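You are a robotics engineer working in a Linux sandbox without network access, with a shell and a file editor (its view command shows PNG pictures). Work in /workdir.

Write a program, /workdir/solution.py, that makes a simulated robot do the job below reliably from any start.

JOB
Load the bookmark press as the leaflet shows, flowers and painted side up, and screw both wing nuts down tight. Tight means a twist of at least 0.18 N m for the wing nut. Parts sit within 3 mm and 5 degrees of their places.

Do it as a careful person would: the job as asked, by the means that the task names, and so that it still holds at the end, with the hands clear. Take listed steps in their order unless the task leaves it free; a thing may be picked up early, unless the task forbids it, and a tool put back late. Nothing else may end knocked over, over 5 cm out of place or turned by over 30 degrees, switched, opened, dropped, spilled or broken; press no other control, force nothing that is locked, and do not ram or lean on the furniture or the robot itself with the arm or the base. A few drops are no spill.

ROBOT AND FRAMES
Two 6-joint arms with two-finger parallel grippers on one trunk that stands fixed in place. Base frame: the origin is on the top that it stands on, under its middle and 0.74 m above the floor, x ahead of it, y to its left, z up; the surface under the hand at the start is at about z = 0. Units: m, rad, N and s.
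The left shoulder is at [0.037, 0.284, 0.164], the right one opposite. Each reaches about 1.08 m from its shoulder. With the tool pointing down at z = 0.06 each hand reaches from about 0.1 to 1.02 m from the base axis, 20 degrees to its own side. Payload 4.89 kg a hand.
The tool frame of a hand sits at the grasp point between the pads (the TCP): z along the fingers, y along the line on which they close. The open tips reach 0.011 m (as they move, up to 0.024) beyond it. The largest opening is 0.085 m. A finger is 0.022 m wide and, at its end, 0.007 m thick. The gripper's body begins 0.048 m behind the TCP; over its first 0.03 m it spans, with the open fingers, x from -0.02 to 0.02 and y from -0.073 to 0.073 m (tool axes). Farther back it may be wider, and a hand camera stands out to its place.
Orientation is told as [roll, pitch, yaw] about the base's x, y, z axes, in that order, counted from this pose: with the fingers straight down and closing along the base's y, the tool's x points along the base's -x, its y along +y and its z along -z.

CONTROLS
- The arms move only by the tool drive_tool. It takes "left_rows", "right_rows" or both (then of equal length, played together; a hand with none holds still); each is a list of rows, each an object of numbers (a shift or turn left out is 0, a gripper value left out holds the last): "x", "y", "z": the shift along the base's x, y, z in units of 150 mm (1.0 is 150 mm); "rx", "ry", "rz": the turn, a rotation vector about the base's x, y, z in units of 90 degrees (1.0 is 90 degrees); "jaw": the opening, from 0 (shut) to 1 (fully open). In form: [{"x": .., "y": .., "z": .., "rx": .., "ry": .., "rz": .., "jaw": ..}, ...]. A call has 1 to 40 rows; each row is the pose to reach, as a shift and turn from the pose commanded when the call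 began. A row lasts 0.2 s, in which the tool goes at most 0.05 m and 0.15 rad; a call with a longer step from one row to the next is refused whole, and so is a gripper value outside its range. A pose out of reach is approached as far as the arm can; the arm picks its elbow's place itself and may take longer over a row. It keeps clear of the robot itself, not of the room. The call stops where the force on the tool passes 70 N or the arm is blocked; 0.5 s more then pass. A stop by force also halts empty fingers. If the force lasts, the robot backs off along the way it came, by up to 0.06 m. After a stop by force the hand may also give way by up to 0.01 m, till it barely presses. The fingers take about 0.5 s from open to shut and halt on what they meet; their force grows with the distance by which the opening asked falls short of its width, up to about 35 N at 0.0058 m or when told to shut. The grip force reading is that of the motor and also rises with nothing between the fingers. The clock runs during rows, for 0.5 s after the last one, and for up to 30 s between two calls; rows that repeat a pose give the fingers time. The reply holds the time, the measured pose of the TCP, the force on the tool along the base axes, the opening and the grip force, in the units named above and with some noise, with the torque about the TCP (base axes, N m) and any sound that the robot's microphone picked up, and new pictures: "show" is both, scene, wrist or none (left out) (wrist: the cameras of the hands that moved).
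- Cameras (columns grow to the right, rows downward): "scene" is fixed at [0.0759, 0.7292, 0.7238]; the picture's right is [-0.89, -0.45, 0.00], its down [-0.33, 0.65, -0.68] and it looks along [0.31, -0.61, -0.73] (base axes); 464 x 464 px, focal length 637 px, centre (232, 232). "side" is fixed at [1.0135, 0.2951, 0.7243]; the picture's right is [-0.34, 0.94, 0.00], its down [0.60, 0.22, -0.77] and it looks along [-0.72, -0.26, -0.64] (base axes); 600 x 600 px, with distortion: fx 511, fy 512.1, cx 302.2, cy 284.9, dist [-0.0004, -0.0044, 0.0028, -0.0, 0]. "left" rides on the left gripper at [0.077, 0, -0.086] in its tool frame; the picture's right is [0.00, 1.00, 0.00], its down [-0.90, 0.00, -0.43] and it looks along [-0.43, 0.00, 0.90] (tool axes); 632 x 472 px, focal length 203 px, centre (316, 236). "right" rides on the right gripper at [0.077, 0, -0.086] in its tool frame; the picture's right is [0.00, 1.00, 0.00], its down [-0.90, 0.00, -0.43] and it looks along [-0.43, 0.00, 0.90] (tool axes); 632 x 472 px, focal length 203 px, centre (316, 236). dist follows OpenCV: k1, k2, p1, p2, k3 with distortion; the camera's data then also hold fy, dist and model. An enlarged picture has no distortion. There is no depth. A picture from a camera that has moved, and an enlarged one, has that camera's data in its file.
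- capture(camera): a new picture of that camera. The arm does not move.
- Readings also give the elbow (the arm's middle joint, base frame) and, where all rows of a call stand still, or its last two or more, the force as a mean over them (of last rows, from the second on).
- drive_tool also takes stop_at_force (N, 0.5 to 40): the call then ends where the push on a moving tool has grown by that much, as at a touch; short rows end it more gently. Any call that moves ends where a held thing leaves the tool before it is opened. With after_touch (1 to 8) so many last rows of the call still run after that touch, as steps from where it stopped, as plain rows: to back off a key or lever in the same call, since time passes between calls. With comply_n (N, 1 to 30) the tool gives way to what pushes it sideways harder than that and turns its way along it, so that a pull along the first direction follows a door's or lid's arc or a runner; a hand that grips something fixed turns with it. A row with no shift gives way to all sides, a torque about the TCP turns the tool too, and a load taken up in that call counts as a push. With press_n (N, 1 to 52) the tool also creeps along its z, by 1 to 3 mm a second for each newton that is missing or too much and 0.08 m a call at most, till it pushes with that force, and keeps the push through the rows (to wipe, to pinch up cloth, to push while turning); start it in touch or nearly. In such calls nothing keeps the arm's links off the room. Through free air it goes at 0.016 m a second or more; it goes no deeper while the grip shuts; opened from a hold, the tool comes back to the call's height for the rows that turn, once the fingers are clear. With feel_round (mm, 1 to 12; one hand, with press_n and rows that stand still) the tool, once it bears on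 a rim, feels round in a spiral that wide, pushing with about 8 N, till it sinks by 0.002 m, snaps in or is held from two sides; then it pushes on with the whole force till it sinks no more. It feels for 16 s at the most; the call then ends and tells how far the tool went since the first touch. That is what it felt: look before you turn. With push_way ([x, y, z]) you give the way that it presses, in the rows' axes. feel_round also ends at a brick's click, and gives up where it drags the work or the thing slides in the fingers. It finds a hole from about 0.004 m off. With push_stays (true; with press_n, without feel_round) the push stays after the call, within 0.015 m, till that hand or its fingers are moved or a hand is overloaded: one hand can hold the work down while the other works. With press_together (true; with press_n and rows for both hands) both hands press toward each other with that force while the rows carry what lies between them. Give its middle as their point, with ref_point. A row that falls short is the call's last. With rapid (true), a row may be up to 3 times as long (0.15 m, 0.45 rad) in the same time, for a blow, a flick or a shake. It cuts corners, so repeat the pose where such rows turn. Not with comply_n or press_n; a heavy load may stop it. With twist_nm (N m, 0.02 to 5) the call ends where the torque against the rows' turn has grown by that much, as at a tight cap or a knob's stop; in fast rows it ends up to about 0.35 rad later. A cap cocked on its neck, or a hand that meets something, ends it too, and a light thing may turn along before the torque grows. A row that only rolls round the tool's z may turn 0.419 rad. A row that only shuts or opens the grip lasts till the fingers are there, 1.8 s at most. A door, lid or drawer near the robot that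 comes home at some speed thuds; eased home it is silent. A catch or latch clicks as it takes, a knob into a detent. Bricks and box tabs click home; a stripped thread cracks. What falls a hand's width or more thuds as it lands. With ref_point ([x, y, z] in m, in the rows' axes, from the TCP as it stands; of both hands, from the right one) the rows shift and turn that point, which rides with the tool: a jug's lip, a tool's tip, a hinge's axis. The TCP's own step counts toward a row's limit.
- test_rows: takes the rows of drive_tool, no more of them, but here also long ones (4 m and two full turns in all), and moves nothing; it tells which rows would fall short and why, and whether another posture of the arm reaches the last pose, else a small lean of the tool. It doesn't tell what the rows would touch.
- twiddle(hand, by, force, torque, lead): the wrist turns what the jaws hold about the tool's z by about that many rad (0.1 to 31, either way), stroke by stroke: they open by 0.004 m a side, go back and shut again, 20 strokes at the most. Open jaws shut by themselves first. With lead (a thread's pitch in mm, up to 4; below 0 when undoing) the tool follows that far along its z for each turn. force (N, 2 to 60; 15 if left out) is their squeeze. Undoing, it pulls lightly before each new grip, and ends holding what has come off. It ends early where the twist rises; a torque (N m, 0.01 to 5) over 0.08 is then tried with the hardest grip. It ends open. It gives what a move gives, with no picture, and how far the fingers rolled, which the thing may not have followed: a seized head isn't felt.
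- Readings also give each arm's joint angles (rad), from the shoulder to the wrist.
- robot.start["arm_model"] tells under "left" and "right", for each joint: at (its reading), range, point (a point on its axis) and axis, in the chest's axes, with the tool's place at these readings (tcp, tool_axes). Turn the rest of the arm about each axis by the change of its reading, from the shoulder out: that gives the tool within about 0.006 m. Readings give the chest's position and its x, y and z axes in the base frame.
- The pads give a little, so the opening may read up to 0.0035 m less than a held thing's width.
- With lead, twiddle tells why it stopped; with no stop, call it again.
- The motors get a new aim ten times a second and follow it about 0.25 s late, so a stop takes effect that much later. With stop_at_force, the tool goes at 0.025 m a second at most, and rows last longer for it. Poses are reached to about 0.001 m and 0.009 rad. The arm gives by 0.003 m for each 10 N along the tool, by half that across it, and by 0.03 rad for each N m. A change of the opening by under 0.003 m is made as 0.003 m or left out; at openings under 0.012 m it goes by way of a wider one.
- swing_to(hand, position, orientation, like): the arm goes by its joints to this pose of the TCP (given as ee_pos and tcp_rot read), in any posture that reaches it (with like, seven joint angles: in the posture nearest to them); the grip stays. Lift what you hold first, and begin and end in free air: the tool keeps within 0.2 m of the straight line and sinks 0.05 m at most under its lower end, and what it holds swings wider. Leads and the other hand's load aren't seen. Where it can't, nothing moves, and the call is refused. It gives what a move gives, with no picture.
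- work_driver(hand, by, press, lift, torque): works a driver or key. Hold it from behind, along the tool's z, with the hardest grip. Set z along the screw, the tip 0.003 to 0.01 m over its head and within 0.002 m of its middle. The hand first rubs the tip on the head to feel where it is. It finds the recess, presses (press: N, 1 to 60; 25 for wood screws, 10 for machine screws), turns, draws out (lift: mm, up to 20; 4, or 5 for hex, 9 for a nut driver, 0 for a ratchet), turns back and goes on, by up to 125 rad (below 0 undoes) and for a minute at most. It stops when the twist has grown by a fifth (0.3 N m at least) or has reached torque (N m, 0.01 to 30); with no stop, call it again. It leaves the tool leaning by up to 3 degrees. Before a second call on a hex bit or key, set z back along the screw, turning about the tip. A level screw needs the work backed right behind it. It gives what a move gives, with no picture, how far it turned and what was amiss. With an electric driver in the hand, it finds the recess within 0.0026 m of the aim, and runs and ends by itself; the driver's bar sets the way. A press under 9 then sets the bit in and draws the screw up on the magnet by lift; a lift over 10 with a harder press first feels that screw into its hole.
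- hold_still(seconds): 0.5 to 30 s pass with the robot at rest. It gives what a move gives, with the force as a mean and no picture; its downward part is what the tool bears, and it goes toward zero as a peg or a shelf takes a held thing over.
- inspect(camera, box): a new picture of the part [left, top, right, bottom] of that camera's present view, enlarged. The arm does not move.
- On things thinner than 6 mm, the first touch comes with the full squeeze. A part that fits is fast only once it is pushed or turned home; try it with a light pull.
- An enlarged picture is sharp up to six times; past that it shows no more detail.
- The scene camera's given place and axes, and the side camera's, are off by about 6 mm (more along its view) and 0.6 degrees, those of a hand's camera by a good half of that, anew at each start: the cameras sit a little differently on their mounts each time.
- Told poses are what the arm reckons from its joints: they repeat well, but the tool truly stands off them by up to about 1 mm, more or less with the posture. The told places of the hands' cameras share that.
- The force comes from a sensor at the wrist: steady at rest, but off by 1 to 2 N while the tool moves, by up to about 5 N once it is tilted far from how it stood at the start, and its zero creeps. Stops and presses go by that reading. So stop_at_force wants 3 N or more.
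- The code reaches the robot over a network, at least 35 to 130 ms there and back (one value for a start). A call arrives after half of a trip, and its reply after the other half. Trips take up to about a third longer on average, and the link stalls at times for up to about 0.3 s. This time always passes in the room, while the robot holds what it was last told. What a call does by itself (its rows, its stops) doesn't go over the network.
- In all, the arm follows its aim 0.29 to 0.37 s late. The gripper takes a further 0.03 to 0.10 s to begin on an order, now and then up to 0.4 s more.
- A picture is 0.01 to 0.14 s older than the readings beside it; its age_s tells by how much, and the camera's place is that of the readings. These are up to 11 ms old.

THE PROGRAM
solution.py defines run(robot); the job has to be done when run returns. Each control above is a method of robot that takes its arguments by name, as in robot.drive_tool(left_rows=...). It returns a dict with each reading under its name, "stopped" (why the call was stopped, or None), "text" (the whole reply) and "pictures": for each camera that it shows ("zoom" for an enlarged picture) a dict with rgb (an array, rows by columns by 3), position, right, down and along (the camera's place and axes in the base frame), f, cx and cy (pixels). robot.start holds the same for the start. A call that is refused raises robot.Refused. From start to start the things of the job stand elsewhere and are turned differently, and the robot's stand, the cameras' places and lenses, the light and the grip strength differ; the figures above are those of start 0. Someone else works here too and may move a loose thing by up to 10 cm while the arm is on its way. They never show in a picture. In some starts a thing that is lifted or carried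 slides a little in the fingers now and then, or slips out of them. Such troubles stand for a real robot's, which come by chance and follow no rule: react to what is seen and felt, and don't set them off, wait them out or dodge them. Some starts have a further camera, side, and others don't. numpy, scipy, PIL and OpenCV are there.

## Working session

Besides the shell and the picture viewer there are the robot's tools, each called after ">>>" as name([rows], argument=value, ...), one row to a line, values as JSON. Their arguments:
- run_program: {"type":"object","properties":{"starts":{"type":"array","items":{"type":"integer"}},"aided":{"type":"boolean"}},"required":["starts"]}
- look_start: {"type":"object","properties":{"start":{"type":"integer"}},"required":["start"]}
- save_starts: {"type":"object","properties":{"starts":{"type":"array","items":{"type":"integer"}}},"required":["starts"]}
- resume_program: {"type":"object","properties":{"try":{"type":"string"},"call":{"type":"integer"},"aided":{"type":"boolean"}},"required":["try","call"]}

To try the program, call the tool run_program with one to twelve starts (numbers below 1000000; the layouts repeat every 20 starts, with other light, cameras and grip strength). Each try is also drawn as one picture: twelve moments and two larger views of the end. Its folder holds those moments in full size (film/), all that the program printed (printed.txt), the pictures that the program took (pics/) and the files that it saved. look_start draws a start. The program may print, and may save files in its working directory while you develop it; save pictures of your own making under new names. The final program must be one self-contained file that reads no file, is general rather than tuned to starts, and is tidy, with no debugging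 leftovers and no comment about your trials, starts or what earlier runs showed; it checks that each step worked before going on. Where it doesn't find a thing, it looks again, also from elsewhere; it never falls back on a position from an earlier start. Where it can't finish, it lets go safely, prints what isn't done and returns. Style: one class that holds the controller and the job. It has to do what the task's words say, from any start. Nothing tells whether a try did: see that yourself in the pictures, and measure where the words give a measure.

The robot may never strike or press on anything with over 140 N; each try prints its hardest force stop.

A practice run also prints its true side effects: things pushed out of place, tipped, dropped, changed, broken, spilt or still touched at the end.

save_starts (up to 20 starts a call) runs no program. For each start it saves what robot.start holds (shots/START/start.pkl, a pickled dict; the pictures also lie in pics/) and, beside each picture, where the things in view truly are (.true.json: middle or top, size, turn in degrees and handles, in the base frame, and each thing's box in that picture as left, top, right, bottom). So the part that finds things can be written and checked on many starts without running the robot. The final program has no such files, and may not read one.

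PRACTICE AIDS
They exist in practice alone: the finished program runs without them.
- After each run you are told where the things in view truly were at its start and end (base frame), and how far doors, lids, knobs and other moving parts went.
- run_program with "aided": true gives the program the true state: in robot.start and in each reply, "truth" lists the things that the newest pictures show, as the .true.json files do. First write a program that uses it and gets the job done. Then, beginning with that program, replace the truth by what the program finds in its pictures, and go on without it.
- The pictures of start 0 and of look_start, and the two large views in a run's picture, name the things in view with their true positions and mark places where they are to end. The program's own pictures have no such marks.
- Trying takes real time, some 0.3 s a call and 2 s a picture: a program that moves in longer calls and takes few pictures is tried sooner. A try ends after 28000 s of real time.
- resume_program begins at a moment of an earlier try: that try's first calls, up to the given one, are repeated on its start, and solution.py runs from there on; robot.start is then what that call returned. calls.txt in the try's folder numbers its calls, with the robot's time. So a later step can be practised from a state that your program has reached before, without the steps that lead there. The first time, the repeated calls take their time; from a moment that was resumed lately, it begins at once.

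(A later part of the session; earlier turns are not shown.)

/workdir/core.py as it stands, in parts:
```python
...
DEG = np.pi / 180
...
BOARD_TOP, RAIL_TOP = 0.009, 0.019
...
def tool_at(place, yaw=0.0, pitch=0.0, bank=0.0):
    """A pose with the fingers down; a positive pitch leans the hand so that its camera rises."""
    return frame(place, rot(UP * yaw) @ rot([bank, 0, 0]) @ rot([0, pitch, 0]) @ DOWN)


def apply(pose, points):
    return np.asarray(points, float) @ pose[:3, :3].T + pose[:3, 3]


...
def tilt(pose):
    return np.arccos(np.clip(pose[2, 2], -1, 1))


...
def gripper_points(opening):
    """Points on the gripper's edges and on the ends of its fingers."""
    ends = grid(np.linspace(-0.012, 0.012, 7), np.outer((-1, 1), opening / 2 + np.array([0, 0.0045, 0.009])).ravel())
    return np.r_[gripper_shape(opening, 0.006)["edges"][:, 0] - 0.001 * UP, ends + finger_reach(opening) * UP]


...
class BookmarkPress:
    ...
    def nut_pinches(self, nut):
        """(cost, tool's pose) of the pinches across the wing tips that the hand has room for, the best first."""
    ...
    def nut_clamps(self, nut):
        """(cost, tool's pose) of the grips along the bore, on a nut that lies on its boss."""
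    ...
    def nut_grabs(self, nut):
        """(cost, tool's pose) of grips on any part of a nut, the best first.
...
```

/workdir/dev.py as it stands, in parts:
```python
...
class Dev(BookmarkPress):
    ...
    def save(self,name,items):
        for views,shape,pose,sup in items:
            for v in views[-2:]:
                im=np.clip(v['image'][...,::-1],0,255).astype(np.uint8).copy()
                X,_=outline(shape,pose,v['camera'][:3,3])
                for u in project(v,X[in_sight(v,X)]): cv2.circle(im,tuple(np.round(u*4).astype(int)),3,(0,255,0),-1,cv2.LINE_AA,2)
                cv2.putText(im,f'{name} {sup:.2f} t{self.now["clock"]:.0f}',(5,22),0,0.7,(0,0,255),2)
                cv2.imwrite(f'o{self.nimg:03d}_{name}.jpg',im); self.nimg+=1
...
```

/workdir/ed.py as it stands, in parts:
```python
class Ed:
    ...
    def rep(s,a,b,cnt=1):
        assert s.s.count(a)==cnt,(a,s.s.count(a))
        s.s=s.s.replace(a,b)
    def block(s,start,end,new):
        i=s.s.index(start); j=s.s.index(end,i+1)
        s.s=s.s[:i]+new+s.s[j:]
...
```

```bash
cd /workdir; sed -n 1326,1360p core.py; cat dev.py; cat ed.py; cat t_self.py
```

```text
    @staticmethod
    def ways_to_set_down(held):
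        """(cost, yaw, pitch), best first: leave the nut standing, or else lying level where it is easily had."""
        ways = []
        for pitch, yaw in itertools.product(range(-20, 71, 3), (0, -90, 90)):
            nut = tool_at([0, 0, 0], yaw * DEG, pitch * DEG) @ held
            slope = tilt(nut) / DEG
            lying = 140 + 2 * abs(slope - 94) + 60 * abs(nut[2, 0]) - 30 * nut[1, 2] ** 2
            ways.append(((slope + abs(yaw) / 3 if slope < 37 else lying) + abs(pitch) / 10, yaw * DEG, pitch * DEG))
        return sorted(ways)

    def nut_pinches(self, nut):
        """(cost, tool's pose) of the pinches across the wing tips that the hand has room for, the best first."""
        solids, reach, pinches = self.clutter(), finger_reach(NUT_OPENING), []
        tips = apply(nut, [[[x * NUT_SPAN / 2, y * 0.001, 0.006] for y in (-1, 1)] for x in (-1, 1)])
        for side, skew, pitch in itertools.product((-1, 1), (0, -10, 10), (0, -10, -20, 20, 35, 50)):
            roll, choices = -side * np.arcsin(nut[2, 0]), []
            yaw, bank = heading(nut) + (90 * side + skew) * DEG, roll - np.clip(roll, -0.35, 0.35)
            axes = tool_at([0, 0, 0], yaw, pitch * DEG, bank)
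            for offset in (0, -0.002, 0.002, -0.004, 0.004, -0.006, 0.006):
                tool = shifted(axes, tips.mean((0, 1)) - apply(axes, [offset, 0, reach - 0.004]))
                points = apply(tool, gripper_points(NUT_OPENING))
                tool = shifted(tool, UP * max(lift_over(points, solids), -np.ptp(tips[..., 2].mean(1)) / 2))
                x, _, z = apply(inv(tool), tips).T
                overlap = np.minimum(0.009 - np.abs(x), reach - z).max(0).min()
                choices.append((overlap - abs(offset) / 10, tool))
            overlap, tool = max(choices, key=lambda choice: choice[0])
            held = inv(tool) @ nut
            effort = -100 if held[2, 2] < -np.cos(5 * DEG) else self.ways_to_set_down(held)[0][0]
            risk = 3 * abs(skew) + abs(pitch) / 3 + 100 * np.exp(-max(overlap, 0) / 0.0012)
            pinches += [(effort + risk * (1 + len(self.misses)), tool)] * int(overlap > 0.0005)
        return sorted(pinches, key=lambda pinch: pinch[0])

    def nut_clamps(self, nut):
        """(cost, tool's pose) of the grips along the bore, on a nut that lies on its boss."""


# ======== development wrapper (not part of the final program)
import pickle, time, traceback, os, sys
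_fit=fit
LOG=open('log.txt','w'); TESTS=open('tests.txt','w')
def log(*a):
    print(*a,file=LOG); LOG.flush()
def brief(x):
    if isinstance(x,np.ndarray):
        if x.shape==(4,4):
            if x[2,2]<-0.1 or True:
                return f"[{x[0,3]*1000:.1f} {x[1,3]*1000:.1f} {x[2,3]*1000:.1f} h{heading(x)/DEG:.1f} t{tilt(x)/DEG:.1f}]"
        return np.array2string(x,precision=4,suppress_small=True,threshold=20).replace('\n','')
    if isinstance(x,dict): return '<view>' if 'image' in x else '<dict>'
    if isinstance(x,(list,tuple)): return '('+' '.join(brief(y) for y in x[:6])+')'
    if isinstance(x,(float,np.floating)): return f'{x:.4g}'
    if callable(x): return '<f>'
    return str(x)
class Dev(BookmarkPress):
    depth=0; ncall=0; nimg=0; npic=0; fits=[]
    def call(self,control,**k):
        r=super().call(control,**k)
        if control=='test_rows' and any('short' in x for x in r): print('TEST',self.now['clock'],r['text'][:300].replace('\n',' | '),file=TESTS,flush=True)
        if control!='test_rows':
            notes=[l for l in r['text'].split('\n') if l and not l.startswith(('left_','right_','chest','clock','stops so far')) and 'joints allow' not in l and 'hardest press' not in l] if 'left_ee_pos' in r else []
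            h='left' if 'left_rows' in k else 'right'
            if control=='drive_tool' and (r['stopped'] or notes or len(k)>1): log('  '*self.depth,'.',r['clock'],{a:b for a,b in k.items() if 'rows' not in a},(r['stopped'] or '').split(';')[0][:70].replace('the force on the tool changed','F').replace('stopped in ',''),r[h+'_ee_pos'],r[h+'_tcp_rot'][2],'F',r[h+'_ft_force'],'Mz',r[h+'_moment'][2],'w',r[h+'_grip_width'],[n[:100] for n in notes if not n.startswith('stopped')])
        if r.get('stopped') and not any(a in k for a in ('stop_at_force','twist_nm')) and 'left the tool' not in r['stopped']: TROUBLE.insert(0,'FORCE %.0f'%self.now['clock'])
        if 'leant' in r['text']: TROUBLE.insert(0,'LEANT %.0f'%self.now['clock'])
        for t in r.get('truth') or []:
            if any(w in t['name'] for w in ('nut','press b','card','blotter')) and r.get('pictures') and control=='capture':
                key=(t['name'],tuple(t['centre']),t['yaw'],t['tilt'])
                if key not in self.seen and t['centre'][2]<0.075: self.seen.add(key); log('  '*self.depth,'  TRUTH',*key)
        return r
    seen=set(); nsp=0
    def spot_sheet(self,views,kind,place):
        r,s=super().spot_sheet(views,kind,place); log('  '*self.depth,'spot',brief(r),round(float(s),2))
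        T=self.now.get('truth')
        if T and (r is None or tilt(r)>0.12 or r[2,3]<0.012) and self.nsp<12:
            vs=[dict(v,image=cv2.imencode('.png',np.clip(v['image']+.5,0,255).astype(np.uint8))[1]) for v in views]
            pickle.dump(dict(views=vs,kind=kind,place=place,truth=T,press=self.press,stack=list(self.stack),wood=self.wood,stand=self.stand,found=r),open(f'spot{self.nsp:02d}.pkl','wb')); self.nsp+=1
        return r,s
    def save(self,name,items):
        for views,shape,pose,sup in items:
            for v in views[-2:]:
                im=np.clip(v['image'][...,::-1],0,255).astype(np.uint8).copy()
                X,_=outline(shape,pose,v['camera'][:3,3])
                for u in project(v,X[in_sight(v,X)]): cv2.circle(im,tuple(np.round(u*4).astype(int)),3,(0,255,0),-1,cv2.LINE_AA,2)
                cv2.putText(im,f'{name} {sup:.2f} t{self.now["clock"]:.0f}',(5,22),0,0.7,(0,0,255),2)
                cv2.imwrite(f'o{self.nimg:03d}_{name}.jpg',im); self.nimg+=1
def fit(views,shape,guess,freedom,reach=0.003):
    r=_fit(views,shape,guess,freedom,reach); Dev.fits.append((views,shape,r[0],r[1])); return r
def traced(name,pic):
    f=getattr(BookmarkPress,name)
    def g(self,*a,**k):
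        quiet=name in('find_slabs','best_nut','see_bolt','see_press','bolt_in_hole','see_held_sheet','see_held_nut','steel_spots','stroke_start','seated')
        if not quiet: log('  '*self.depth,self.now['clock'],name,*map(brief,a))
        self.depth+=1; n=len(Dev.fits)
        try: r=f(self,*a,**k)
        except RuntimeError as e:
            self.depth-=1
            if not getattr(e,'told',0):
                e.told=1; log('  '*self.depth,'!!!',self.now['clock'],name,e); TROUBLE.append(f"{self.now['clock']:.0f} {name}: {e}")
                F=Dev.fits[n:]
                if F and pic: self.save('X'+name,[max(F,key=lambda x:x[3])])
            raise
        self.depth-=1
        F=Dev.fits[n:]
        sup=sorted((round(float(x[3]),2) for x in F),reverse=True)[:4]
        mute=name=='find_slabs' and (self.leaflet is None or not r or self.depth>2 or a[1]=='press') or (name=='seated' and not r and not F)
        if (r is not None or quiet) and not mute: log('  '*self.depth,'->',name,a[1] if name=='find_slabs' else '',brief(r),sup if pic or name=='see_press' else '',brief(self.press) if name=='see_press' else '')
        if F and pic and not mute and (r is not None and len(r) if name=='find_slabs' else True): self.save(name,[F[-1] if name=='see_held_sheet' else max(F,key=lambda x:x[3])])
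        if self.depth<=1: del Dev.fits[:]
        return r
    setattr(Dev,name,g)
TROUBLE=[]
for n in 'take_stock lay find_sheet take_sheet take_by_faces hand_over slip_on draw_clear put_back seated fasten find_nut examine take_nut set_down start_thread see_nut_on_bolt screw_down tighten see_press steel_spots stroke_start'.split(): traced(n,False)
def _np(self,nut):
    r=BookmarkPress.nut_pinches(self,nut); log('  '*self.depth,'pinches',len(r),[(round(c),round(tilt(inv(t)@nut)/DEG)) for c,t in r[:4]],'roll',round(np.arcsin(nut[2,0])/DEG)); return r
Dev.nut_pinches=_np
def _sb(self,views,place):
    n=len(Dev.fits); BookmarkPress.see_board(self,views,place)
    if Dev.fits[n:]: log('  '*self.depth,'see_board',[round(float(x[3]),2) for x in Dev.fits[n:]],[brief(b@level(-0.033,0,0)) for b in self.boards.values()])
    del Dev.fits[n:]
Dev.see_board=_sb
def _th(self,hand,*a):
    t=self.now['clock']
    try: return BookmarkPress.take_hold(self,hand,*a)
    finally: log('  '*self.depth,'HOLD',self.now[hand+'_grip_width'],self.now[hand+'_grasp_force'],round(self.now['clock']-t,1))
Dev.take_hold=_th
for n in 'find_slabs best_nut see_bolt see_held_sheet see_held_nut'.split(): traced(n,True)
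def _ts(self,views,kind,sheet):
    r=BookmarkPress.top_side(self,views,kind,sheet)
    if sys._getframe(1).f_code.co_name in('spot_sheet','seated'):
        face=apply(min((sheet,turned_over(kind,sheet)),key=tilt),grid(np.linspace(-0.055,0.055,23),(-0.008,0.008))); border=apply(min((sheet,turned_over(kind,sheet)),key=tilt),grid(np.linspace(-0.088,0.088,23),(-0.022,0.022)))
        log('  '*self.depth,'TINT',sys._getframe(1).f_code.co_name,kind,[(len(t),round(float(norm(np.median(b,0)-TINT[kind])),3),round(float(np.percentile(norm(t-TINT[kind],axis=1),70)),3),round(float(np.mean(norm(t-TINT[kind],axis=1)>0.3)),2)) for t,b in ((self.tints(v,face),self.tints(v,border)) for v in views) if len(t)>5 and len(b)>5])
    return r
Dev.top_side=_ts
def flip(d):
    for hand in SIDE: d.rise(hand,0.34)
    d.persist(3,d.take_stock)
    def one(kind):
        d.last_place=d.places[kind][0][:3,3]
        keep=d.places[kind].pop(); d.free_rails=[keep]
        try:
            sheet=d.find_sheet(kind); hand,held=d.take_sheet(kind,sheet); d.hand_over(hand,kind,held)
            d.let_go(OTHER[hand]); d.let_go(hand)
        finally: d.places[kind].append(keep)
    for kind in ('pansy blotter','daisy blotter','painted board'):
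        with contextlib.suppress(RuntimeError): d.persist(1,one,kind)
    d.free_rails=[]
    for kind in ORDER:
        d.last_place=None
        if d.places[kind]:
            d.free_rails.insert(0,d.places[kind].pop()); d.last_place=d.free_rails[0][:3,3]
        d.persist(12,d.lay,kind)
def falseneg(d):
    global THREAD_BITE
    turn=d.turn; state={'n':0}
    def t(hand,angle,pace,sink=0.0,**o):
        global THREAD_BITE
        r=turn(hand,angle,pace,sink,**o)
        if o.get('press_n')==3 and angle<0:
            state['n']+=1; THREAD_BITE=0.1 if state['n']%2 else 0.0024
        return r
    d.turn=t; d.run()
KEEP='mount wood leaflet stand middle press places boards'.split()
def stock(d):
    for hand in SIDE: d.rise(hand,0.34)
    d.persist(3,d.take_stock)
    pickle.dump({k:getattr(d,k) for k in KEEP},open('stock.pkl','wb'))
def dropper(d,want,span,plan):
    rng=np.random.default_rng(int(abs(d.now['left_ee_pos'][0]*1e4+d.robot.start['pictures']['left']['rgb'].sum()))%100000)
    st={'left':0,'at':None}
    follow,hold=d.follow,d.take_hold
    def th(hand,part,widths,rests):
        st['at']=int(rng.integers(*span)) if st['left']>0 and want(widths) else None
        return hold(hand,part,widths,rests)
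    def fo(hand,path,**o):
        if st['at'] is not None and hand in d.load and not o and len(path)<38:
            if st['at']<len(path):
                k=st['at']; st['at']=None; st['left']-=1
                rows=d.rows(d.pose(hand),path[:k+2]); rows[k]['jaw']=min(1,(d.opening(hand)+0.006)/0.085)
                d.call('drive_tool',**{hand+'_rows':rows}); d.grip(hand,d.opening(hand)+0.003); log('DROP',d.now['clock'],brief(path[k])); raise RuntimeError('DROP')
            st['at']-=len(path)
        return follow(hand,path,**o)
    d.follow,d.take_hold=fo,th
    plan(st,rng)
def sheetdrops(d):
    def plan(st,rng):
        for hand in SIDE: d.rise(hand,0.34)
        d.persist(3,d.take_stock); out=[]
        try:
            for kind in ORDER:
                d.last_place=None; st['left']=1; n=len(TROUBLE)
                if d.places[kind]:
                    d.free_rails.insert(0,d.places[kind].pop()); d.last_place=d.free_rails[0][:3,3]
                d.persist(12,d.lay,kind); out.append(len(TROUBLE)-n)
        except RuntimeError as e: out.append('FAILED '+str(e))
        for hand in SIDE: d.let_go(hand)
        print(out); del TROUBLE[:]
    dropper(d,lambda w:w[0]>0.04,(2,30),plan)
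def nutdrops(d):
    def plan(st,rng):
        for hand in SIDE: d.rise(hand,0.34)
        d.persist(3,d.take_stock); out=[]
        def notight(end): d.see_nut_on_bolt(end); d.tight.add(end)
        d.tighten=notight
        try:
            for kind in ORDER:
                d.last_place=None
                if d.places[kind]:
                    d.free_rails.insert(0,d.places[kind].pop()); d.last_place=d.free_rails[0][:3,3]
                d.persist(12,d.lay,kind)
            d.last_place=None
            while len(d.tight)<2:
                st['left']=2; n=len(TROUBLE)
                d.persist(12,d.fasten); out.append((len(TROUBLE)-n,2-st['left']))
        except RuntimeError as e: out.append('FAILED '+str(e))
        for hand in SIDE: d.let_go(hand)
        print(out); del TROUBLE[:]
    dropper(d,lambda w:w[1]<0.04 and w[0]>0.008,(1,24),plan)
def _sp(self,views):
    n=len(Dev.fits); BookmarkPress.see_press(self,views); F=Dev.fits[n:]
    if self.press is not None:
        near=[x[3] for x in F if len(x[0])==len(views) and norm(x[2][:2,3]-self.press[:2,3])<0.004]; far=[x[3] for x in F if len(x[0])==len(views) and norm(x[2][:2,3]-self.press[:2,3])>0.03]
        log('  '*self.depth,'PRESS',self.now['clock'],brief(self.press),round(float(max(near,default=0)),2),round(float(max(far,default=0)),2))
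    del Dev.fits[n:]
Dev.see_press=_sp
def beside(d):
    rng=np.random.default_rng(int(abs(d.now['left_ee_pos'][0]*1e4+d.robot.start['pictures']['left']['rgb'].sum()))%100000)
    for hand in SIDE: d.rise(hand,0.34)
    d.persist(3,d.take_stock); out=[]
    def notight(end): d.see_nut_on_bolt(end); d.tight.add(end)
    d.tighten=notight; take=d.take_nut; st={'left':0}
    def tn(nut):
        hand,held=take(nut)
        for _ in range(60*(st['left']>0)):
            s=rng.choice([-1,1]); tool=d.press@tool_at([rng.uniform(-0.08,0.08),0,0],rng.choice([-1,1])*np.pi/2)
            tool=frame(tool[:3,3],rot(d.press[:3,0]*(-s)*28*DEG)@tool[:3,:3])
            P=np.r_[apply(held,d.nut['edges'][:,0]),gripper_points(0.04)]
            tool=shifted(tool,UP*(0.003-apply(tool,P)[:,2].min())); sol=solids_at(d.shapes['press'],shifted(d.press,UP*d.stack_top()))
            while room(apply(tool,P),sol)<0.002: tool=shifted(tool,d.press[:3,1]*s*0.001)
            if room(apply(tool,P),d.stand+d.things())<0.0015: continue
            path=d.plan(hand,tool@frame(-0.04*UP),tool,opening=0.04)
            if path:
                st['left']-=1; d.go(hand,path); d.lower(hand,tool); d.last_place=apply(d.pose(hand),d.load.pop(hand)['held'][:3,3]); d.grip(hand,0.04); d.move(hand,tool@frame(-0.05*UP)); log('DROP',d.now['clock']); raise RuntimeError('DROP')
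        return hand,held
    d.take_nut=tn
    try:
        for kind in ORDER:
            d.last_place=None
            if d.places[kind]:
                d.free_rails.insert(0,d.places[kind].pop()); d.last_place=d.free_rails[0][:3,3]
            d.persist(12,d.lay,kind)
        d.last_place=None
        while len(d.tight)<2:
            st['left']=2; n=len(TROUBLE)
            d.persist(12,d.fasten); out.append((len(TROUBLE)-n,2-st['left']))
    except RuntimeError as e: out.append('FAILED '+str(e))
    for hand in SIDE: d.let_go(hand)
    print(out); del TROUBLE[:]
def shut(d):
    import re
    for hand in SIDE: d.rise(hand,0.34)
    d.choose('left'); h='left'; x=0.2
    steps=[{'jaw':float(o/0.085)} for o in np.arange(0.0298,0.037,0.0034)[::-1]]
    for name,rows,o,back in (('jump',steps[-1:]*3,{},0),('steps',steps+steps[-1:],{},0),('x3',[r for r in steps for _ in range(3)],{},0),('comply jump',steps[-1:]*3,dict(comply_n=2),0),('press jump',steps[-1:]*3,dict(press_n=2),0),('back.5 jump',steps[-1:]*3,{},0.0005),('back.9 jump',steps[-1:]*3,{},0.0009)):
        out=[]
        for k in range(3):
            d.grip(h,0.04); tool=tool_at([0.25+0.01*k,0.15,finger_reach(0.04)],0.4*k,10*DEG*k)
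            d.travel(h,shifted(tool,0.03*UP)) if not out and name=='jump' else d.move(h,shifted(tool,0.016*UP))
            t=d.lower(h,shifted(tool,-0.004*UP)); z0=d.pose(h)[2,3]; f0=d.now[h+'_ft_force'][2]
            if back: d.move(h,shifted(d.pose(h),back*UP))
            r=d.call('drive_tool',left_rows=rows,**o)
            out.append((t,f0,[l[-40:] for l in r['text'].split('\n') if 'hardest' in l],bool(r['stopped']),r[h+'_ft_force'][2],round((d.pose(h)[2,3]-z0)*1000,1)))
            d.move(h,shifted(d.pose(h),0.01*UP))
        log(name,out)
    log(r['text'])
    d.rise(h,0.2)
def shut2(d):
    h='left'
    def show(r): log(r['clock'],r['stopped'],r[h+'_ee_pos'],r[h+'_ft_force'],r[h+'_grip_width'],r[h+'_grasp_force'],[l for l in r['text'].split('\n') if 'hardest' in l or 'sound' in l])
    openings=np.arange(0.006,0.0405-0.003,0.0034)[::-1]
    if MODE==0: show(d.call('drive_tool',left_rows=[{'jaw':float(o/0.085)} for o in openings]))
    if MODE==1:
        for o in openings: show(d.call('drive_tool',left_rows=[{'jaw':float(o/0.085)}]))
    if MODE==2: show(d.call('drive_tool',left_rows=[{'jaw':float(o/0.085)} for o in openings],press_n=2))
    if MODE==3:
        P=d.pose(h)
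        for name,rows in (('jump',[0.0]),('late',[0.026,0.023,0.02]),('steps',openings),('x3',np.repeat(openings[:5],3)),('one',[0.0332,0.0332,0.0332,0.02])):
            out=''
            for k in range(12):
                r=d.call('drive_tool',left_rows=[{'jaw':float(o/0.085)} for o in rows]); out+='X' if r['stopped'] else '.'
                d.grip(h,0.0405); d.move(h,shifted(P,0.004*UP)); d.lower(h,shifted(P,-0.002*UP))
            print(name,out,r[h+'_grip_width'],end='; ')
        return
    print(open('log.txt').read()[:1500])
MODE=3
def shut3(d):
    h='left'; P=shifted(d.pose(h),[-0.06,0,0]); d.move(h,shifted(d.pose(h),0.03*UP)); d.move(h,shifted(P,0.03*UP))
    openings=np.arange(0.006,0.0405-0.003,0.0034)[::-1][:5]; jaw=[{'jaw':float(o/0.085)} for o in openings]
    rising=[dict(r,z=float((finger_reach(o)-finger_reach(0.04))/0.15)) for r,o in zip(jaw,openings)]
    for name,rows,o,back in (('plain',jaw,{},0),('back.5',jaw,{},0.0005),('back1',jaw,{},0.001),('press',jaw,dict(press_n=1),0),('comply',jaw,dict(comply_n=1),0),('rising',rising,{},0)):
        out=''; F=[]; Z=[]
        for k in range(16):
            d.grip(h,0.04); d.move(h,shifted(P,0.005*UP)); d.lower(h,shifted(P,-0.004*UP)); z=d.pose(h)[2,3]
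            if back: d.call('drive_tool',left_rows=[{'z':back/0.15}]*2)
            z1=d.pose(h)[2,3]
            r=d.call('drive_tool',left_rows=rows,**o); out+='X' if r['stopped'] else '.'; F.append(r[h+'_ft_force'][2]); Z.append((z1-z,d.pose(h)[2,3]-z))
        print(name,out,np.median(F).round(1),(np.median(Z,0)*1000).round(1),end='; ')
    del TROUBLE[:]
def peek(d):
    h='left'
    def show(tag):
        v=d.look(h); T=[(t['centre'],t['yaw'],t['tilt']) for t in d.now.get('truth',[]) if 'nut' in t['name'] and t['centre'][1]>0.25]
        d.magnify(v,apply(d.pose(h),[0,0,0.018]),0.06)
        print(tag,d.now[h+'_ee_pos'],d.now[h+'_tcp_rot'],d.now[h+'_ft_force'],d.now[h+'_grip_width'],d.now[h+'_grasp_force'],T)
    show('start')
    if BACK: d.move(h,d.pose(h)@frame(-BACK*UP)); show('back')
    for o in np.arange(0.006,d.opening(h)-0.003,0.0034)[::-1][:5]:
        d.call('drive_tool',left_rows=[{'jaw':float(o/0.085)}]); show('%.4f'%o)
BACK=0
def tumble(d):
    rng=np.random.default_rng(int(abs(d.now['left_ee_pos'][0]*1e4+d.robot.start['pictures']['left']['rgb'].sum()))%100000)
    for hand in SIDE: d.rise(hand,0.34)
    d.persist(3,d.take_stock); out=[]
    def notight(end): d.see_nut_on_bolt(end); d.tight.add(end)
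    d.tighten=notight; thread=d.start_thread; st={'left':0}
    def th(hand,held):
        for _ in range(60*(st['left']>0)):
            tool=tool_at([rng.uniform(0.16,0.44),d.middle+SIDE[hand]*rng.uniform(0.05,0.42),0.1],rng.uniform(-np.pi,np.pi),72*DEG,rng.uniform(-0.25,0.25))
            P=np.r_[apply(held,d.nut['edges'][:,0]),gripper_points(0.042)]
            tool=shifted(tool,UP*(0.003+lift_over(apply(tool,P),d.clutter()))); c=apply(tool,held[:3,3])
            if c[2]>0.035: continue
            path=d.plan(hand,shifted(tool,0.03*UP),tool,opening=0.042)
            if path:
                st['left']-=1; d.go(hand,path); d.lower(hand,tool); d.release(hand); log('DROP',d.now['clock']); raise RuntimeError('DROP')
        return thread(hand,held)
    d.start_thread=th
    try:
        for kind in ORDER:
            d.last_place=None
            if d.places[kind]:
                d.free_rails.insert(0,d.places[kind].pop()); d.last_place=d.free_rails[0][:3,3]
            d.persist(12,d.lay,kind)
        d.last_place=None
        while len(d.tight)<2:
            st['left']=4; n=len(TROUBLE)
            d.persist(16,d.fasten); out.append((len(TROUBLE)-n,4-st['left']))
    except RuntimeError as e: out.append('FAILED '+str(e))
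    for hand in SIDE: d.let_go(hand)
    print(out); TROUBLE[:]=[t for t in TROUBLE if 'DROP' not in t]
def short(d):
    h='left'; R=d.robot
    def brief_text(r): return ' | '.join(l[:230] for l in r['text'].split('\n') if l and not l.startswith(('left_','right_','chest','clock')))[:520]
    print(d.now['left_ee_pos'],d.now['left_tcp_rot'],d.now['left_joint angles'],[k for k in d.now if not k.startswith(('left_','right_'))])
    for name,rows in (('still',[{}]),('jaw',[{'jaw':1.0}]*2),('down',[{'z':-0.1},{'z':-0.2}]),('up',[{'z':0.05},{'z':0.1}])):
        r=R.test_rows(left_rows=rows); print(name,list(r),brief_text(r))
def short2(d):
    R=d.robot
    def do(name,rows):
        r=R.drive_tool(left_rows=rows); print(name,r['left_ee_pos'],r['left_tcp_rot'][2],r['left_joint angles'][3:],(r['stopped'] or '')[:40],'SHORT'*('out of reach' in r['text']),[k for k in r if 'reach' in k or 'short' in k])
        return r['stopped']
    for name,rows in STEPS:
        if do(name,rows): break
STEPS=(('still',[{}]*2),('down',[{'z':-0.07},{'z':-0.14},{'z':-0.14}]),('open',[{'jaw':1.0}]*2),('up',[{'z':0.1},{'z':0.2},{'z':0.3}]),('still',[{}]*2),('half',[{'jaw':0.53}]*2),('up',[{'z':0.1},{'z':0.2}]),('open',[{'jaw':1.0}]*2))
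SCENARIO=short2
ARM612={'left': {'at': [0.27786, 0.12741, 0.0, 1.62665, 1.75528, 1.56905, 0.27786], 'range': [[-2.96706, 2.96706], [-1.65806, 1.95477], [0.0, 0.0], [0.03491, 2.86234], [-1.15192, 4.76475], [-2.96706, 2.96706], [-3.05433, 3.05433]], 'point': [[0.06, 0.42, 0.0], [0.0221, 0.2873, 0.0], [0.0221, 0.2873, 0.0], [0.11, 0.3985, 0.4216], [0.4806, 0.2927, 0.3502], [0.4458, 0.1706, 0.3502], [0.542, 0.143, 0.2503]], 'axis': [[0.0, 0.0, -1.0], [0.2743, 0.9616, 0.0], [0.0, 0.0, 0.0], [0.2743, 0.9616, 0.0], [-0.2743, -0.9616, 0.0], [0.9616, -0.2743, 0.0013], [-0.0008, 0.002, 1.0]], 'slides': [False, False, False, False, False, False, False], 'tcp': [0.5422, 0.1427, 0.1083], 'tool_axes': [[-1.0, 0.0, -0.0008], [0.0001, 1.0, -0.002], [0.0008, -0.002, -1.0]]}, 'right': {'at': [-0.17104, 0.0644, 0.0, 1.59855, 1.66365, 1.57289, -0.17139], 'range': [[-2.96706, 2.96706], [-1.65806, 1.95477], [0.0, 0.0], [0.03491, 2.86234], [-1.15192, 4.76475], [-2.96706, 2.96706], [-3.05433, 3.05433]], 'point': [[0.06, -0.42, 0.0], [0.0835, -0.284, 0.0], [0.0835, -0.284, 0.0], [0.0882, -0.4178, 0.4242], [0.4728, -0.4842, 0.3881], [0.4944, -0.3591, 0.3881], [0.593, -0.3763, 0.2882]], 'axis': [[0.0, 0.0, 1.0], [0.1703, 0.9854, 0.0], [0.0, 0.0, 0.0], [0.1703, 0.9854, 0.0], [-0.1703, -0.9854, 0.0], [-0.9854, 0.1703, -0.0007], [0.0004, -0.0022, -1.0]], 'slides': [False, False, False, False, False, False, False], 'tcp': [0.5931, -0.3766, 0.1461], 'tool_axes': [[-1.0, -0.0002, -0.0004], [-0.0002, 1.0, -0.0022], [0.0004, -0.0022, -1.0]]}}
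def run(robot):
    if not (robot.start.get('pictures') or {}).get('right'):
        robot.start.setdefault('arm_model',ARM612)
        robot.start['pictures']={h:robot.capture(camera=h)['pictures'][h] for h in SIDE}
    d=Dev(robot); t=time.process_time()
    try: SCENARIO(d) if SCENARIO else d.run()
    except Exception: log(traceback.format_exc()); print(traceback.format_exc()[-600:])
    log('mount',{h:(m[:3,3]*1000).round(1).tolist() for h,m in d.mount.items()},'boards',[brief(b@level(-0.033,0,0)) for b in d.boards.values()],'leaflet',brief(d.leaflet),'cpu',time.process_time()-t)
    print('; '.join(t.replace('the held thing left the tool','SLIP').replace('stopped in ','')[:50] for t in TROUBLE)[:330])
class Ed:
    def __init__(s,f='core.py'): s.f=f; s.s=open(f).read()
    def rep(s,a,b,cnt=1):
        assert s.s.count(a)==cnt,(a,s.s.count(a))
        s.s=s.s.replace(a,b)
    def block(s,start,end,new):
        i=s.s.index(start); j=s.s.index(end,i+1)
        s.s=s.s[:i]+new+s.s[j:]
    def save(s):
        open(s.f,'w').write(s.s)
        open('solution.py','w').write(open('core.py').read()+open('dev.py').read())
        compile(open('solution.py').read(),'solution.py','exec')
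import numpy as np,core as C,re,ast,itertools
src=open('dev.py').read(); ARM=ast.literal_eval(re.search(r'^ARM612=(.*)$',src,re.M)[1])
d=C.BookmarkPress.__new__(C.BookmarkPress); d.arms=ARM; d.now={'chest position':[0,0,0.164],'chest axes':np.eye(3)}
def dist(hand,q,opening):
    tool,P,A=d.forward(hand,np.array(q)); G=C.apply(tool,C.gripper_points(opening))
    out=[]
    for a,b in ((P[3],P[4]),(P[1],P[3]),(P[0]*[1,1,0],P[0])):
        t=np.clip((G-a)@(b-a)/((b-a)@(b-a)),0,1); out.append(np.linalg.norm(G-a-t[:,None]*(b-a),axis=1).min())
    return np.round(out,3)
for q in ([1.028,0.429,0,2.356,2.676,2.827,-1.328],[1.028,0.429+0.06,0,2.36,2.742,2.827,-1.325],[1.028,0.5,0,2.299,2.967,3.005,-1.14]):
    print(q,[dist('left',q,o) for o in (0.032,0.0455,0.06,0.085)])
for hand in C.SIDE:
  for yaw,pitch in ((0,0),(90,0),(0,70),(-90,20),(-90,35),(-90,50),(-90,60),(-90,70),(90,70),(180,50),(-135,50),(-45,50)):
    for x,y in ((0.33,0.42),(0.30,0.2)):
        q=np.array(ARM[hand]['at']); s=C.SIDE[hand]; T0=d.forward(hand,q)[0]
        for T in C.between(T0,C.tool_at([x,y*s,0.04],yaw*C.DEG*s,pitch*C.DEG),0.03):
            q=d.joints_for(hand,q,T)
            if q is None: break
        if hand=='left' or pitch==70: print(hand,yaw,pitch,(x,y),None if q is None else (q[3:].round(2),dist(hand,q,0.085)))
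```

```bash
cd /workdir; cat > e1.py <<'EOF'
from ed import Ed
e=Ed()
e.block('    def nut_clamps(self, nut):','    def nut_grabs(self, nut):','')
e.block('        """Lists of about equally good grips on a nut: the surest','            for cost, tool in grips:\n                failed',
'''        """Lists of about equally good grips on a nut: pinches before grabs, and what has just failed last."""
        ranks = {}
        for kind, grips in enumerate((self.nut_pinches(nut), self.nut_grabs(nut))):
''')
e.block('        """(cost, yaw, pitch), best first: leave the nut standing','        return sorted(ways)',
'''        """(cost, yaw, pitch), best first: leave the nut standing, or else lying on its boss and both wing tips."""
        ways = []
        for pitch, yaw in itertools.product(range(-20, 71, 3), (0, -90, 90)):
            slope = tilt(tool_at([0, 0, 0], 0, pitch * DEG) @ held) / DEG
            cost = slope + abs(yaw) / 3 if slope < 37 else 140 + 2 * abs(slope - 118) - abs(yaw) / 3
            ways.append((cost + abs(pitch) / 10, yaw * DEG, pitch * DEG))
''')
e.rep('''        """The least room between the arm, as a set of balls, and the table, the room, the leaflet and the press."""
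''','''        """The least room between the arm, as a set of balls, and the table, the room, the leaflet and the press.

        The gripper also has to keep so far from its own forearm that it can open fully.
        """
''')
e.rep('''        gaps = [(z - radii)[len(fingers):] - RAIL_TOP, 0.72 - np.abs(y) - radii, wall]
''','''        forearm, gripper = points[4] - points[3], apply(tool, gripper_points(0.085)) - points[3]
        fold = norm(gripper - np.outer(np.clip(gripper @ forearm / (forearm @ forearm), 0, 1), forearm), axis=1) - 0.08
        gaps = [(z - radii)[len(fingers):] - RAIL_TOP, 0.72 - np.abs(y) - radii, wall, fold]
''')
e.save()
EOF
sed -i 's/^SCENARIO=.*/SCENARIO=None/' dev.py; python3 e1.py; diff v/core_070.py core.py; awk 'length>120' core.py; cat stat_roll.py; cat nuts20.py | head -30; ls shots | head -50
```

```text
487c487,490
<         """The least room between the arm, as a set of balls, and the table, the room, the leaflet and the press."""
---
>         """The least room between the arm, as a set of balls, and the table, the room, the leaflet and the press.
> 
>         The gripper also has to keep so far from its own forearm that it can open fully.
>         """
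499c502,504
<         gaps = [(z - radii)[len(fingers):] - RAIL_TOP, 0.72 - np.abs(y) - radii, wall]
---
>         forearm, gripper = points[4] - points[3], apply(tool, gripper_points(0.085)) - points[3]
>         fold = norm(gripper - np.outer(np.clip(gripper @ forearm / (forearm @ forearm), 0, 1), forearm), axis=1) - 0.08
>         gaps = [(z - radii)[len(fingers):] - RAIL_TOP, 0.72 - np.abs(y) - radii, wall, fold]
1214a1220,1224
>         def covered(x, y):
>             tints = self.tints(view, apply(top, grid(x * np.linspace(0.06, 0.088, 8), (y * 0.019, y * 0.023))))
>             contrast = norm(np.subtract(TINT[kind], TINT[self.stack[-1]]))
>             return len(tints) > 4 and norm(np.median(tints, 0) - TINT[kind]) < 0.35 * contrast
> 
1220d1229
<         corners = [grid(x * np.linspace(0.06, 0.088, 8), (y * 0.019, y * 0.023)) for x in (-1, 1) for y in (-1, 1)]
1222c1231
<         return (face is not None and face[2, 2] > 0 and all(self.coloured(view, kind, apply(top, c)) for c in corners)
---
>         return (face is not None and face[2, 2] > 0 and all(covered(x, y) for x in (-1, 1) for y in (-1, 1))
1224a1234,1238
>     def in_place(self, kind, sheet):
>         """Whether a sheet at this pose has its face up and both holes where the bolts leave the stack."""
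>         holes = np.abs(apply(inv(self.press) @ sheet, grid((-BOLT_X, BOLT_X), [0])))
>         return sheet[2, 2] > 0 and np.abs(holes - [BOLT_X, 0, self.stack_top() + THICKNESS[kind]]).max() < 0.004
> 
1227,1228c1241,1242
<         if not self.seated(kind):
<             sheet = self.find_sheet(kind)
---
>         sheet = None if self.seated(kind) else self.find_sheet(kind)
>         if sheet is not None and not self.in_place(kind, sheet):
1319c1333
<         """(cost, yaw, pitch), best first: leave the nut standing, or else lying on its boss where it is easily had."""
---
>         """(cost, yaw, pitch), best first: leave the nut standing, or else lying on its boss and both wing tips."""
1323c1337
<             cost = slope + abs(yaw) / 3 if slope < 37 else 140 + 2 * abs(slope - 94) - abs(yaw) / 3
---
>             cost = slope + abs(yaw) / 3 if slope < 37 else 140 + 2 * abs(slope - 118) - abs(yaw) / 3
1405c1419,1420
<             self.move(hand, self.pose(hand) @ frame(-0.001 * UP))
---
>             width = np.ptp(apply(inv(tool) @ seen, self.nut["edges"][:, 0])[:, 1])
>             self.move(hand, self.pose(hand) @ frame(UP * (finger_reach(NUT_OPENING) - finger_reach(width))))
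1418c1433
<         points = np.r_[apply(held, self.nut["edges"][:, 0]), finger_corners(NUT_SPAN)]
---
>         points = np.r_[apply(held, self.nut["edges"][:, 0]), finger_corners(self.opening(hand))]
import glob,re,collections
rows=[]
for f in sorted(glob.glob('runs/0[3-7]*/log.txt')):
    L=open(f).read().split('\n'); prev=None
    for i,l in enumerate(L):
        if re.search(r'\d set_down',l): prev=l.strip()
        if 'DROP' in l or '!!!' in l: prev=None
        m=re.search(r'pinches (\d+) (\[.*\]) roll (-?\d+)',l)
        if not m: continue
        nut=re.search(r'take_nut \[(\S+) (\S+) (\S+) h(\S+) t(\S+)\]',L[i-1])
        if not nut: continue
        res=None;hold=None;later=''
        for j in range(i+1,min(i+14,len(L))):
            h=re.search(r'HOLD (\S+) (\S+)',L[j])
            if h: hold=(float(h[1]),float(h[2]))
            if '!!!' in L[j]: res='X '+L[j].strip()[10:70]; break
            if '-> take_nut' in L[j]:
                res='ok '+L[j].strip()[12:]
                for k in range(j+1,min(j+5,len(L))):
                    if '!!!' in L[k] and 'DROP' not in L[k]: later=L[k].strip()[10:60]
                break
        rows.append((f[5:17],float(nut[5]),int(m[3]),int(m[1]),float(nut[3]),hold,res,later,prev)); prev=None
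def cls(r):
    t,roll=r[1],abs(r[2])
    return ('up' if t<10 else 'down' if t>170 else 'lying%d'%(0 if t<105 else 1), 'roll<8' if roll<8 else 'roll<25' if roll<25 else 'roll>25')
S=collections.defaultdict(lambda:[0,0,0])
for r in rows:
    if r[6] is None or 'reach' in r[6] or 'no longer' in r[6]: continue
    S[cls(r)][0]+=1; S[cls(r)][1]+=r[6][0]=='X'; S[cls(r)][2]+=bool(r[7])
for k in sorted(S): print(k,S[k])
print('after lying set-down:',[(r[2]) for r in rows if r[8] and 80<r[1]<125])
for r in rows:
    if cls(r)==('lying0','roll<25') and r[6]: print(r[0],r[1],r[2],r[4],r[5],r[6][:52],'|',r[7][:30])
print('=====')
for r in rows:
    if r[0]>'040' and r[6] and (cls(r)[0] in('lying1','down') or cls(r)[1]=='roll>25' or (cls(r)==('lying0','roll<8') and (r[6][0]=='X' or r[7]))): print(r[0],r[1],r[2],r[4],r[5],r[6][:48],'|',r[7][:36])
NUTS=[(0, [0.48, 0.139, 0.007], -33.0, 90), (0, [0.472, -0.039, 0.007], -117.0, 90), (1, [0.102, 0.225, 0.007], -131.0, 90), (1, [0.37, -0.081, 0.007], 98.0, 90), (2, [0.396, 0.192, 0.007], -10.0, 90), (2, [0.193, -0.153, 0.007], -105.0, 90), (3, [0.171, 0.272, 0.016], -18.0, 90), (3, [0.162, -0.167, 0.016], -58.0, 90), (4, [0.171, 0.224, 0.007], 10.0, 90), (4, [0.163, -0.176, 0.007], -170.0, 90), (5, [0.384, 0.487, 0.007], 83.0, 90), (5, [0.219, -0.128, 0.011], 8.0, 55), (6, [0.182, 0.004, 0.007], -53.0, 90), (6, [0.142, -0.227, 0.007], -46.0, 90), (7, [0.24, 0.141, 0.015], 166.0, 118), (7, [0.315, -0.179, 0.007], -7.0, 90), (8, [0.361, 0.004, 0.007], -10.0, 90), (8, [0.196, -0.42, 0.016], -82.0, 90), (9, [0.115, 0.159, 0.007], 87.0, 90), (9, [0.386, -0.481, 0.007], -144.0, 90), (10, [0.266, 0.159, 0.007], -109.0, 90), (10, [0.164, -0.162, 0.007], 48.0, 90), (11, [0.461, 0.115, 0.007], -151.0, 90), (11, [0.231, -0.36, 0.016], 126.0, 90), (12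, [0.256, 0.118, 0.007], 113.0, 90), (12, [0.194, -0.157, 0.007], 83.0, 90), (13, [0.172, 0.196, 0.007], 88.0, 90), (13, [0.239, -0.349, 0.016], 21.0, 90), (14, [0.195, 0.397, 0.016], 29.0, 90), (14, [0.119, -0.14, 0.007], 66.0, 90), (15, [0.423, 0.473, 0.007], -22.0, 90), (15, [0.213, -0.34, 0.016], -10.0, 90), (16, [0.168, 0.342, 0.016], -74.0, 90), (16, [0.111, -0.112, 0.016], -52.0, 90), (17, [0.246, 0.078, 0.007], 12.0, 90), (17, [0.164, -0.041, 0.007], 6.0, 90), (18, [0.12, 0.19, 0.007], 161.0, 90), (18, [0.115, -0.17, 0.007], 121.0, 90), (19, [0.181, 0.081, 0.007], 163.0, 90), (19, [0.374, -0.514, 0.007], 86.0, 90)]
0
1
10
100
101
102
103
104
105
106
107
108
109
11
110
111
112
113
114
115
116
117
118
119
12
13
14
15
16
17
18
19
2
215
3
4
5
6
612
7
729
8
9
```

```bash
cd /workdir; python3 stat_roll.py | head -70
```

```text
('down', 'roll<8') [8, 1, 0]
('lying0', 'roll<25') [240, 65, 33]
('lying0', 'roll<8') [117, 7, 8]
('lying0', 'roll>25') [18, 13, 0]
('lying1', 'roll<25') [5, 4, 0]
('lying1', 'roll<8') [104, 32, 5]
('lying1', 'roll>25') [2, 1, 0]
('up', 'roll<25') [1, 0, 0]
('up', 'roll<8') [272, 4, 9]
after lying set-down: [1, 16, -17, 0, 25, 18, -1, 17, 17, 17, -1, 0, -1, 0, -18, 0, 18, 18, 0, 15, -1, 17, 0, 0, 16, 19, 0, 0, 16, 18, 0, 0, 19, 18, -18, -19, -1, -17, 0, -18, -19, -1, 18, -19, 16, 18, 18, -19, 20, -17, 18, -16, 17, -17, 0, 18, 19, 0, 1, 18, 16, -16, -18, 18, 18, 18, 18, 18, 18, 18, 18, 18, 18, 18, 18, 18, 18, 18, 18, 18, 18, 18, 18, 18, 18, 19, 18, 18, 18, 18, 18, 18, 19, 18, 17, 18, 18, 18, 18, 19, 18, 20, -17, 19, 18, -13, 19, 18, 18, 18, 18, 18, 18, 18, 18, 18, 18, 18, 18, 5, -17, 18, 18, 18, 18, 18, 18, 19, 18, 18, 18, -16, 18, 0, 18, 18, 18, 18, 18, -16, -20, 18, 18, 18, 18, 18, 18, 17, -18, 18, 18, 18, -20, 18, 18, 18, 18, 18]
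033_start18/ 89.5 -18 5.3 None X draw_clear the part is out of reach | 
035_start1/l 90.3 16 15.8 None X take_nut the left hand does not hold its part | 
035_start18/ 89.3 -18 6.9 None X take_nut the fingers found no hold on the wing nut | 
035_start18/ 84.9 -21 7.5 None X take_nut the fingers found no hold on the wing nut | 
035_start3/l 89.1 17 15.9 None X  take_nut the left hand does not hold its part | 
037_start14/ 89.7 18 15.8 None ok  (right [-16.7 -0.3 13.4 h-78.6 t49.6]) | set_down stopped in row 9 (rig
037_start15/ 88.3 -18 16.0 None ok  (left [-6.2 0.1 15.4 h-88.9 t89.9]) | set_down stopped in row 15 (le
037_start15/ 90.2 -17 15.8 None ok  (left [-13.5 3.9 15.7 h-89.9 t89.4]) | 
037_start16/ 89.1 19 15.9 None ok  (left [-0.1 -2.8 22.7 h75.3 t60.0]) | 
037_start16/ 89.7 22 15.8 None X take_nut the right hand has no clear way | 
037_start16/ 89.5 22 15.8 None X take_nut the right hand has no clear way | 
037_start16/ 89.7 21 15.8 None X take_nut the right hand has no clear way | 
037_start16/ 89.7 22 15.8 None X take_nut the right hand has no clear way | 
037_start16/ 90.3 22 15.7 None X take_nut the right hand has no clear way | 
037_start16/ 89.5 21 15.8 None X take_nut the right hand has no clear way | 
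037_start16/ 90.0 22 15.7 None X take_nut the right hand has no clear way | 
037_start16/ 89.8 22 15.8 None X take_nut the right hand has no clear way | 
037_start16/ 90.5 22 15.7 None X take_nut the right hand has no clear way | 
037_start16/ 89.6 21 15.8 None X take_nut the right hand has no clear way | 
037_start16/ 90.1 22 15.7 None X take_nut the right hand has no clear way | 
037_start16/ 90.8 22 15.7 None X take_nut the right hand has no clear way | 
037_start18/ 90.0 -18 6.8 None X take_nut the left hand does not hold its part | 
037_start18/ 90.5 -17 6.8 None ok  (left [-5.5 -9.9 19.6 h140.1 t114.1]) | 
037_start3/l 88.9 21 15.9 None ok  (right [-5.5 -0.7 15.2 h-86.8 t80.5]) | 
037_start8/l 89.5 -18 15.9 None X take_nut the left hand does not hold its part | 
037_start8/l 27.3 -16 11.0 None X take_nut the wing nut is no longer where it was | 
038_start15/ 89.6 -19 15.8 (0.0316, 39.2) ok  (left [-5.5 0.1 16.5 h-89.5 t89.7]) | set_down stopped in row 8 (lef
038_start15/ 90.0 18 15.8 (0.0316, 39.4) ok  (right [-6.2 -0.1 16.7 h-89.4 t89.5]) | 
038_start16/ 89.2 18 15.9 (0.0268, 24.2) ok  (left [1.6 -2.3 21.7 h57.6 t71.1]) | 
038_start16/ 89.9 21 15.8 (0.0132, 15.6) X see_held_nut the wing nut is not seen in the hand | 
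039_start13/ 89.6 -17 15.9 (0.0269, 0.0) X see_held_nut the wing nut is not seen in the hand | 
039_start13/ 89.1 17 15.9 (0.0091, 26.0) X see_held_nut the wing nut is not seen in the hand | 
040_start1/l 90.2 17 15.8 (0.0128, 0.0) X see_held_nut the wing nut is not seen in the hand | 
040_start1/l 89.2 17 15.9 (0.0316, 38.6) ok  (left [-5.1 0.3 15.6 h-90.0 t90.7]) | set_down the left hand does no
040_start11/ 90.2 -17 15.8 (0.0312, 31.8) ok  (right [-0.7 0.2 19.6 h-84.8 t110.2]) | 
040_start9/l 89.2 19 6.9 (0.0316, 35.9) ok  (left [-6.5 -0.0 16.8 h-89.6 t90.2]) |  set_down stopped in row 5 (le
040_start9/l 89.4 18 6.9 (0.0064, 0.0) X  take_nut stopped in row 4 (left hand): the held t | 
041_start214 90.6 18 15.8 (0.0147, 17.6) X see_held_nut the wing nut is not seen in the hand | 
044_start215 88.3 -19 16.0 (0.032, 37.4) ok  (left [-6.5 -0.1 15.0 h-91.5 t91.9]) | 
044_start235 89.3 18 15.9 (0.0316, 28.2) ok  (left [-5.9 0.1 15.8 h-90.7 t89.1]) | 
048_start308 89.1 -18 15.9 (0.0316, 29.7) ok  (left [12.1 -0.3 15.7 h85.3 t81.1]) | 
048_start308 90.0 -18 15.8 (0.0316, 28.9) ok  (left [-6.0 0.0 16.6 h-90.6 t89.8]) | 
048_start311 91.0 -18 15.8 (0.008, 0.2) X take_nut the right hand does not hold its part | 
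048_start313 90.1 -18 15.8 (0.0053, 2.4) X take_nut the left hand does not hold its part | 
048_start316 89.4 22 15.8 (0.0275, 0.1) X see_held_nut the wing nut is not seen in the hand | 
048_start316 89.9 18 15.8 (0.0317, 36.0) ok  (right [-5.3 -0.1 15.8 h-91.0 t90.3]) | 
048_start316 89.3 -18 15.9 (0.0108, 19.6) X see_held_nut the wing nut is not seen in the hand | 
048_start316 89.4 20 15.9 (0.0317, 36.7) ok  (right [-5.4 -0.1 15.6 h-89.4 t90.1]) | 
048_start318 89.4 -18 6.9 (0.0176, 26.7) ok  (right [-0.3 -0.9 15.9 h173.1 t89.0]) | 
048_start318 92.5 18 15.7 (0.0315, 39.2) ok  (right [-5.2 -0.1 16.0 h-92.7 t90.2]) | set_down the right hand does n
048_start318 87.6 -18 7.1 (0.0128, 41.6) ok  (right [0.7 3.7 15.7 h38.4 t107.0]) | 
049_start315 89.8 -19 15.8 (0.0317, 36.9) ok  (left [-7.0 0.3 16.7 h-92.8 t89.6]) | 
049_start323 88.8 21 15.9 (0.0148, 34.7) X see_held_nut the wing nut is not seen in the hand | 
049_start323 89.6 -16 15.8 (0.032, 32.7) ok  (right [-6.6 0.3 15.9 h-89.4 t92.1]) | 
051_start401 90.3 15 15.8 (0.0317, 37.6) ok  (left [-5.5 0.0 16.1 h-91.5 t90.9]) | 
051_start403 89.3 21 15.9 (0.0133, 19.0) ok  (right [-1.8 0.2 15.3 h-85.0 t80.1]) | 
051_start403 89.0 -21 15.9 (0.0317, 26.6) ok  (right [-5.9 0.4 17.5 h-91.0 t91.0]) | 
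053_start511 91.2 -18 15.7 (0.0046, 1.9) X take_nut the right hand does not hold its part | 
053_start512 90.0 17 15.8 (0.0316, 39.5) ok  (right [-5.7 -0.3 16.3 h-89.7 t89.7]) | set_down the right hand does n
053_start512 89.2 16 15.9 (0.0316, 39.1) ok  (right [-6.2 -0.3 15.6 h-89.6 t89.9]) | Traceback (most recent call last):
  File "/workdir/stat_roll.py", line 33, in <module>
    if cls(r)==('lying0','roll<25') and r[6]: print(r[0],r[1],r[2],r[4],r[5],r[6][:52],'|',r[7][:30])
                                              ~~~~~^^^^^^^^^^^^^^^^^^^^^^^^^^^^^^^^^^^^^^^^^^^^^^^^^^
BrokenPipeError: [Errno 32] Broken pipe
```

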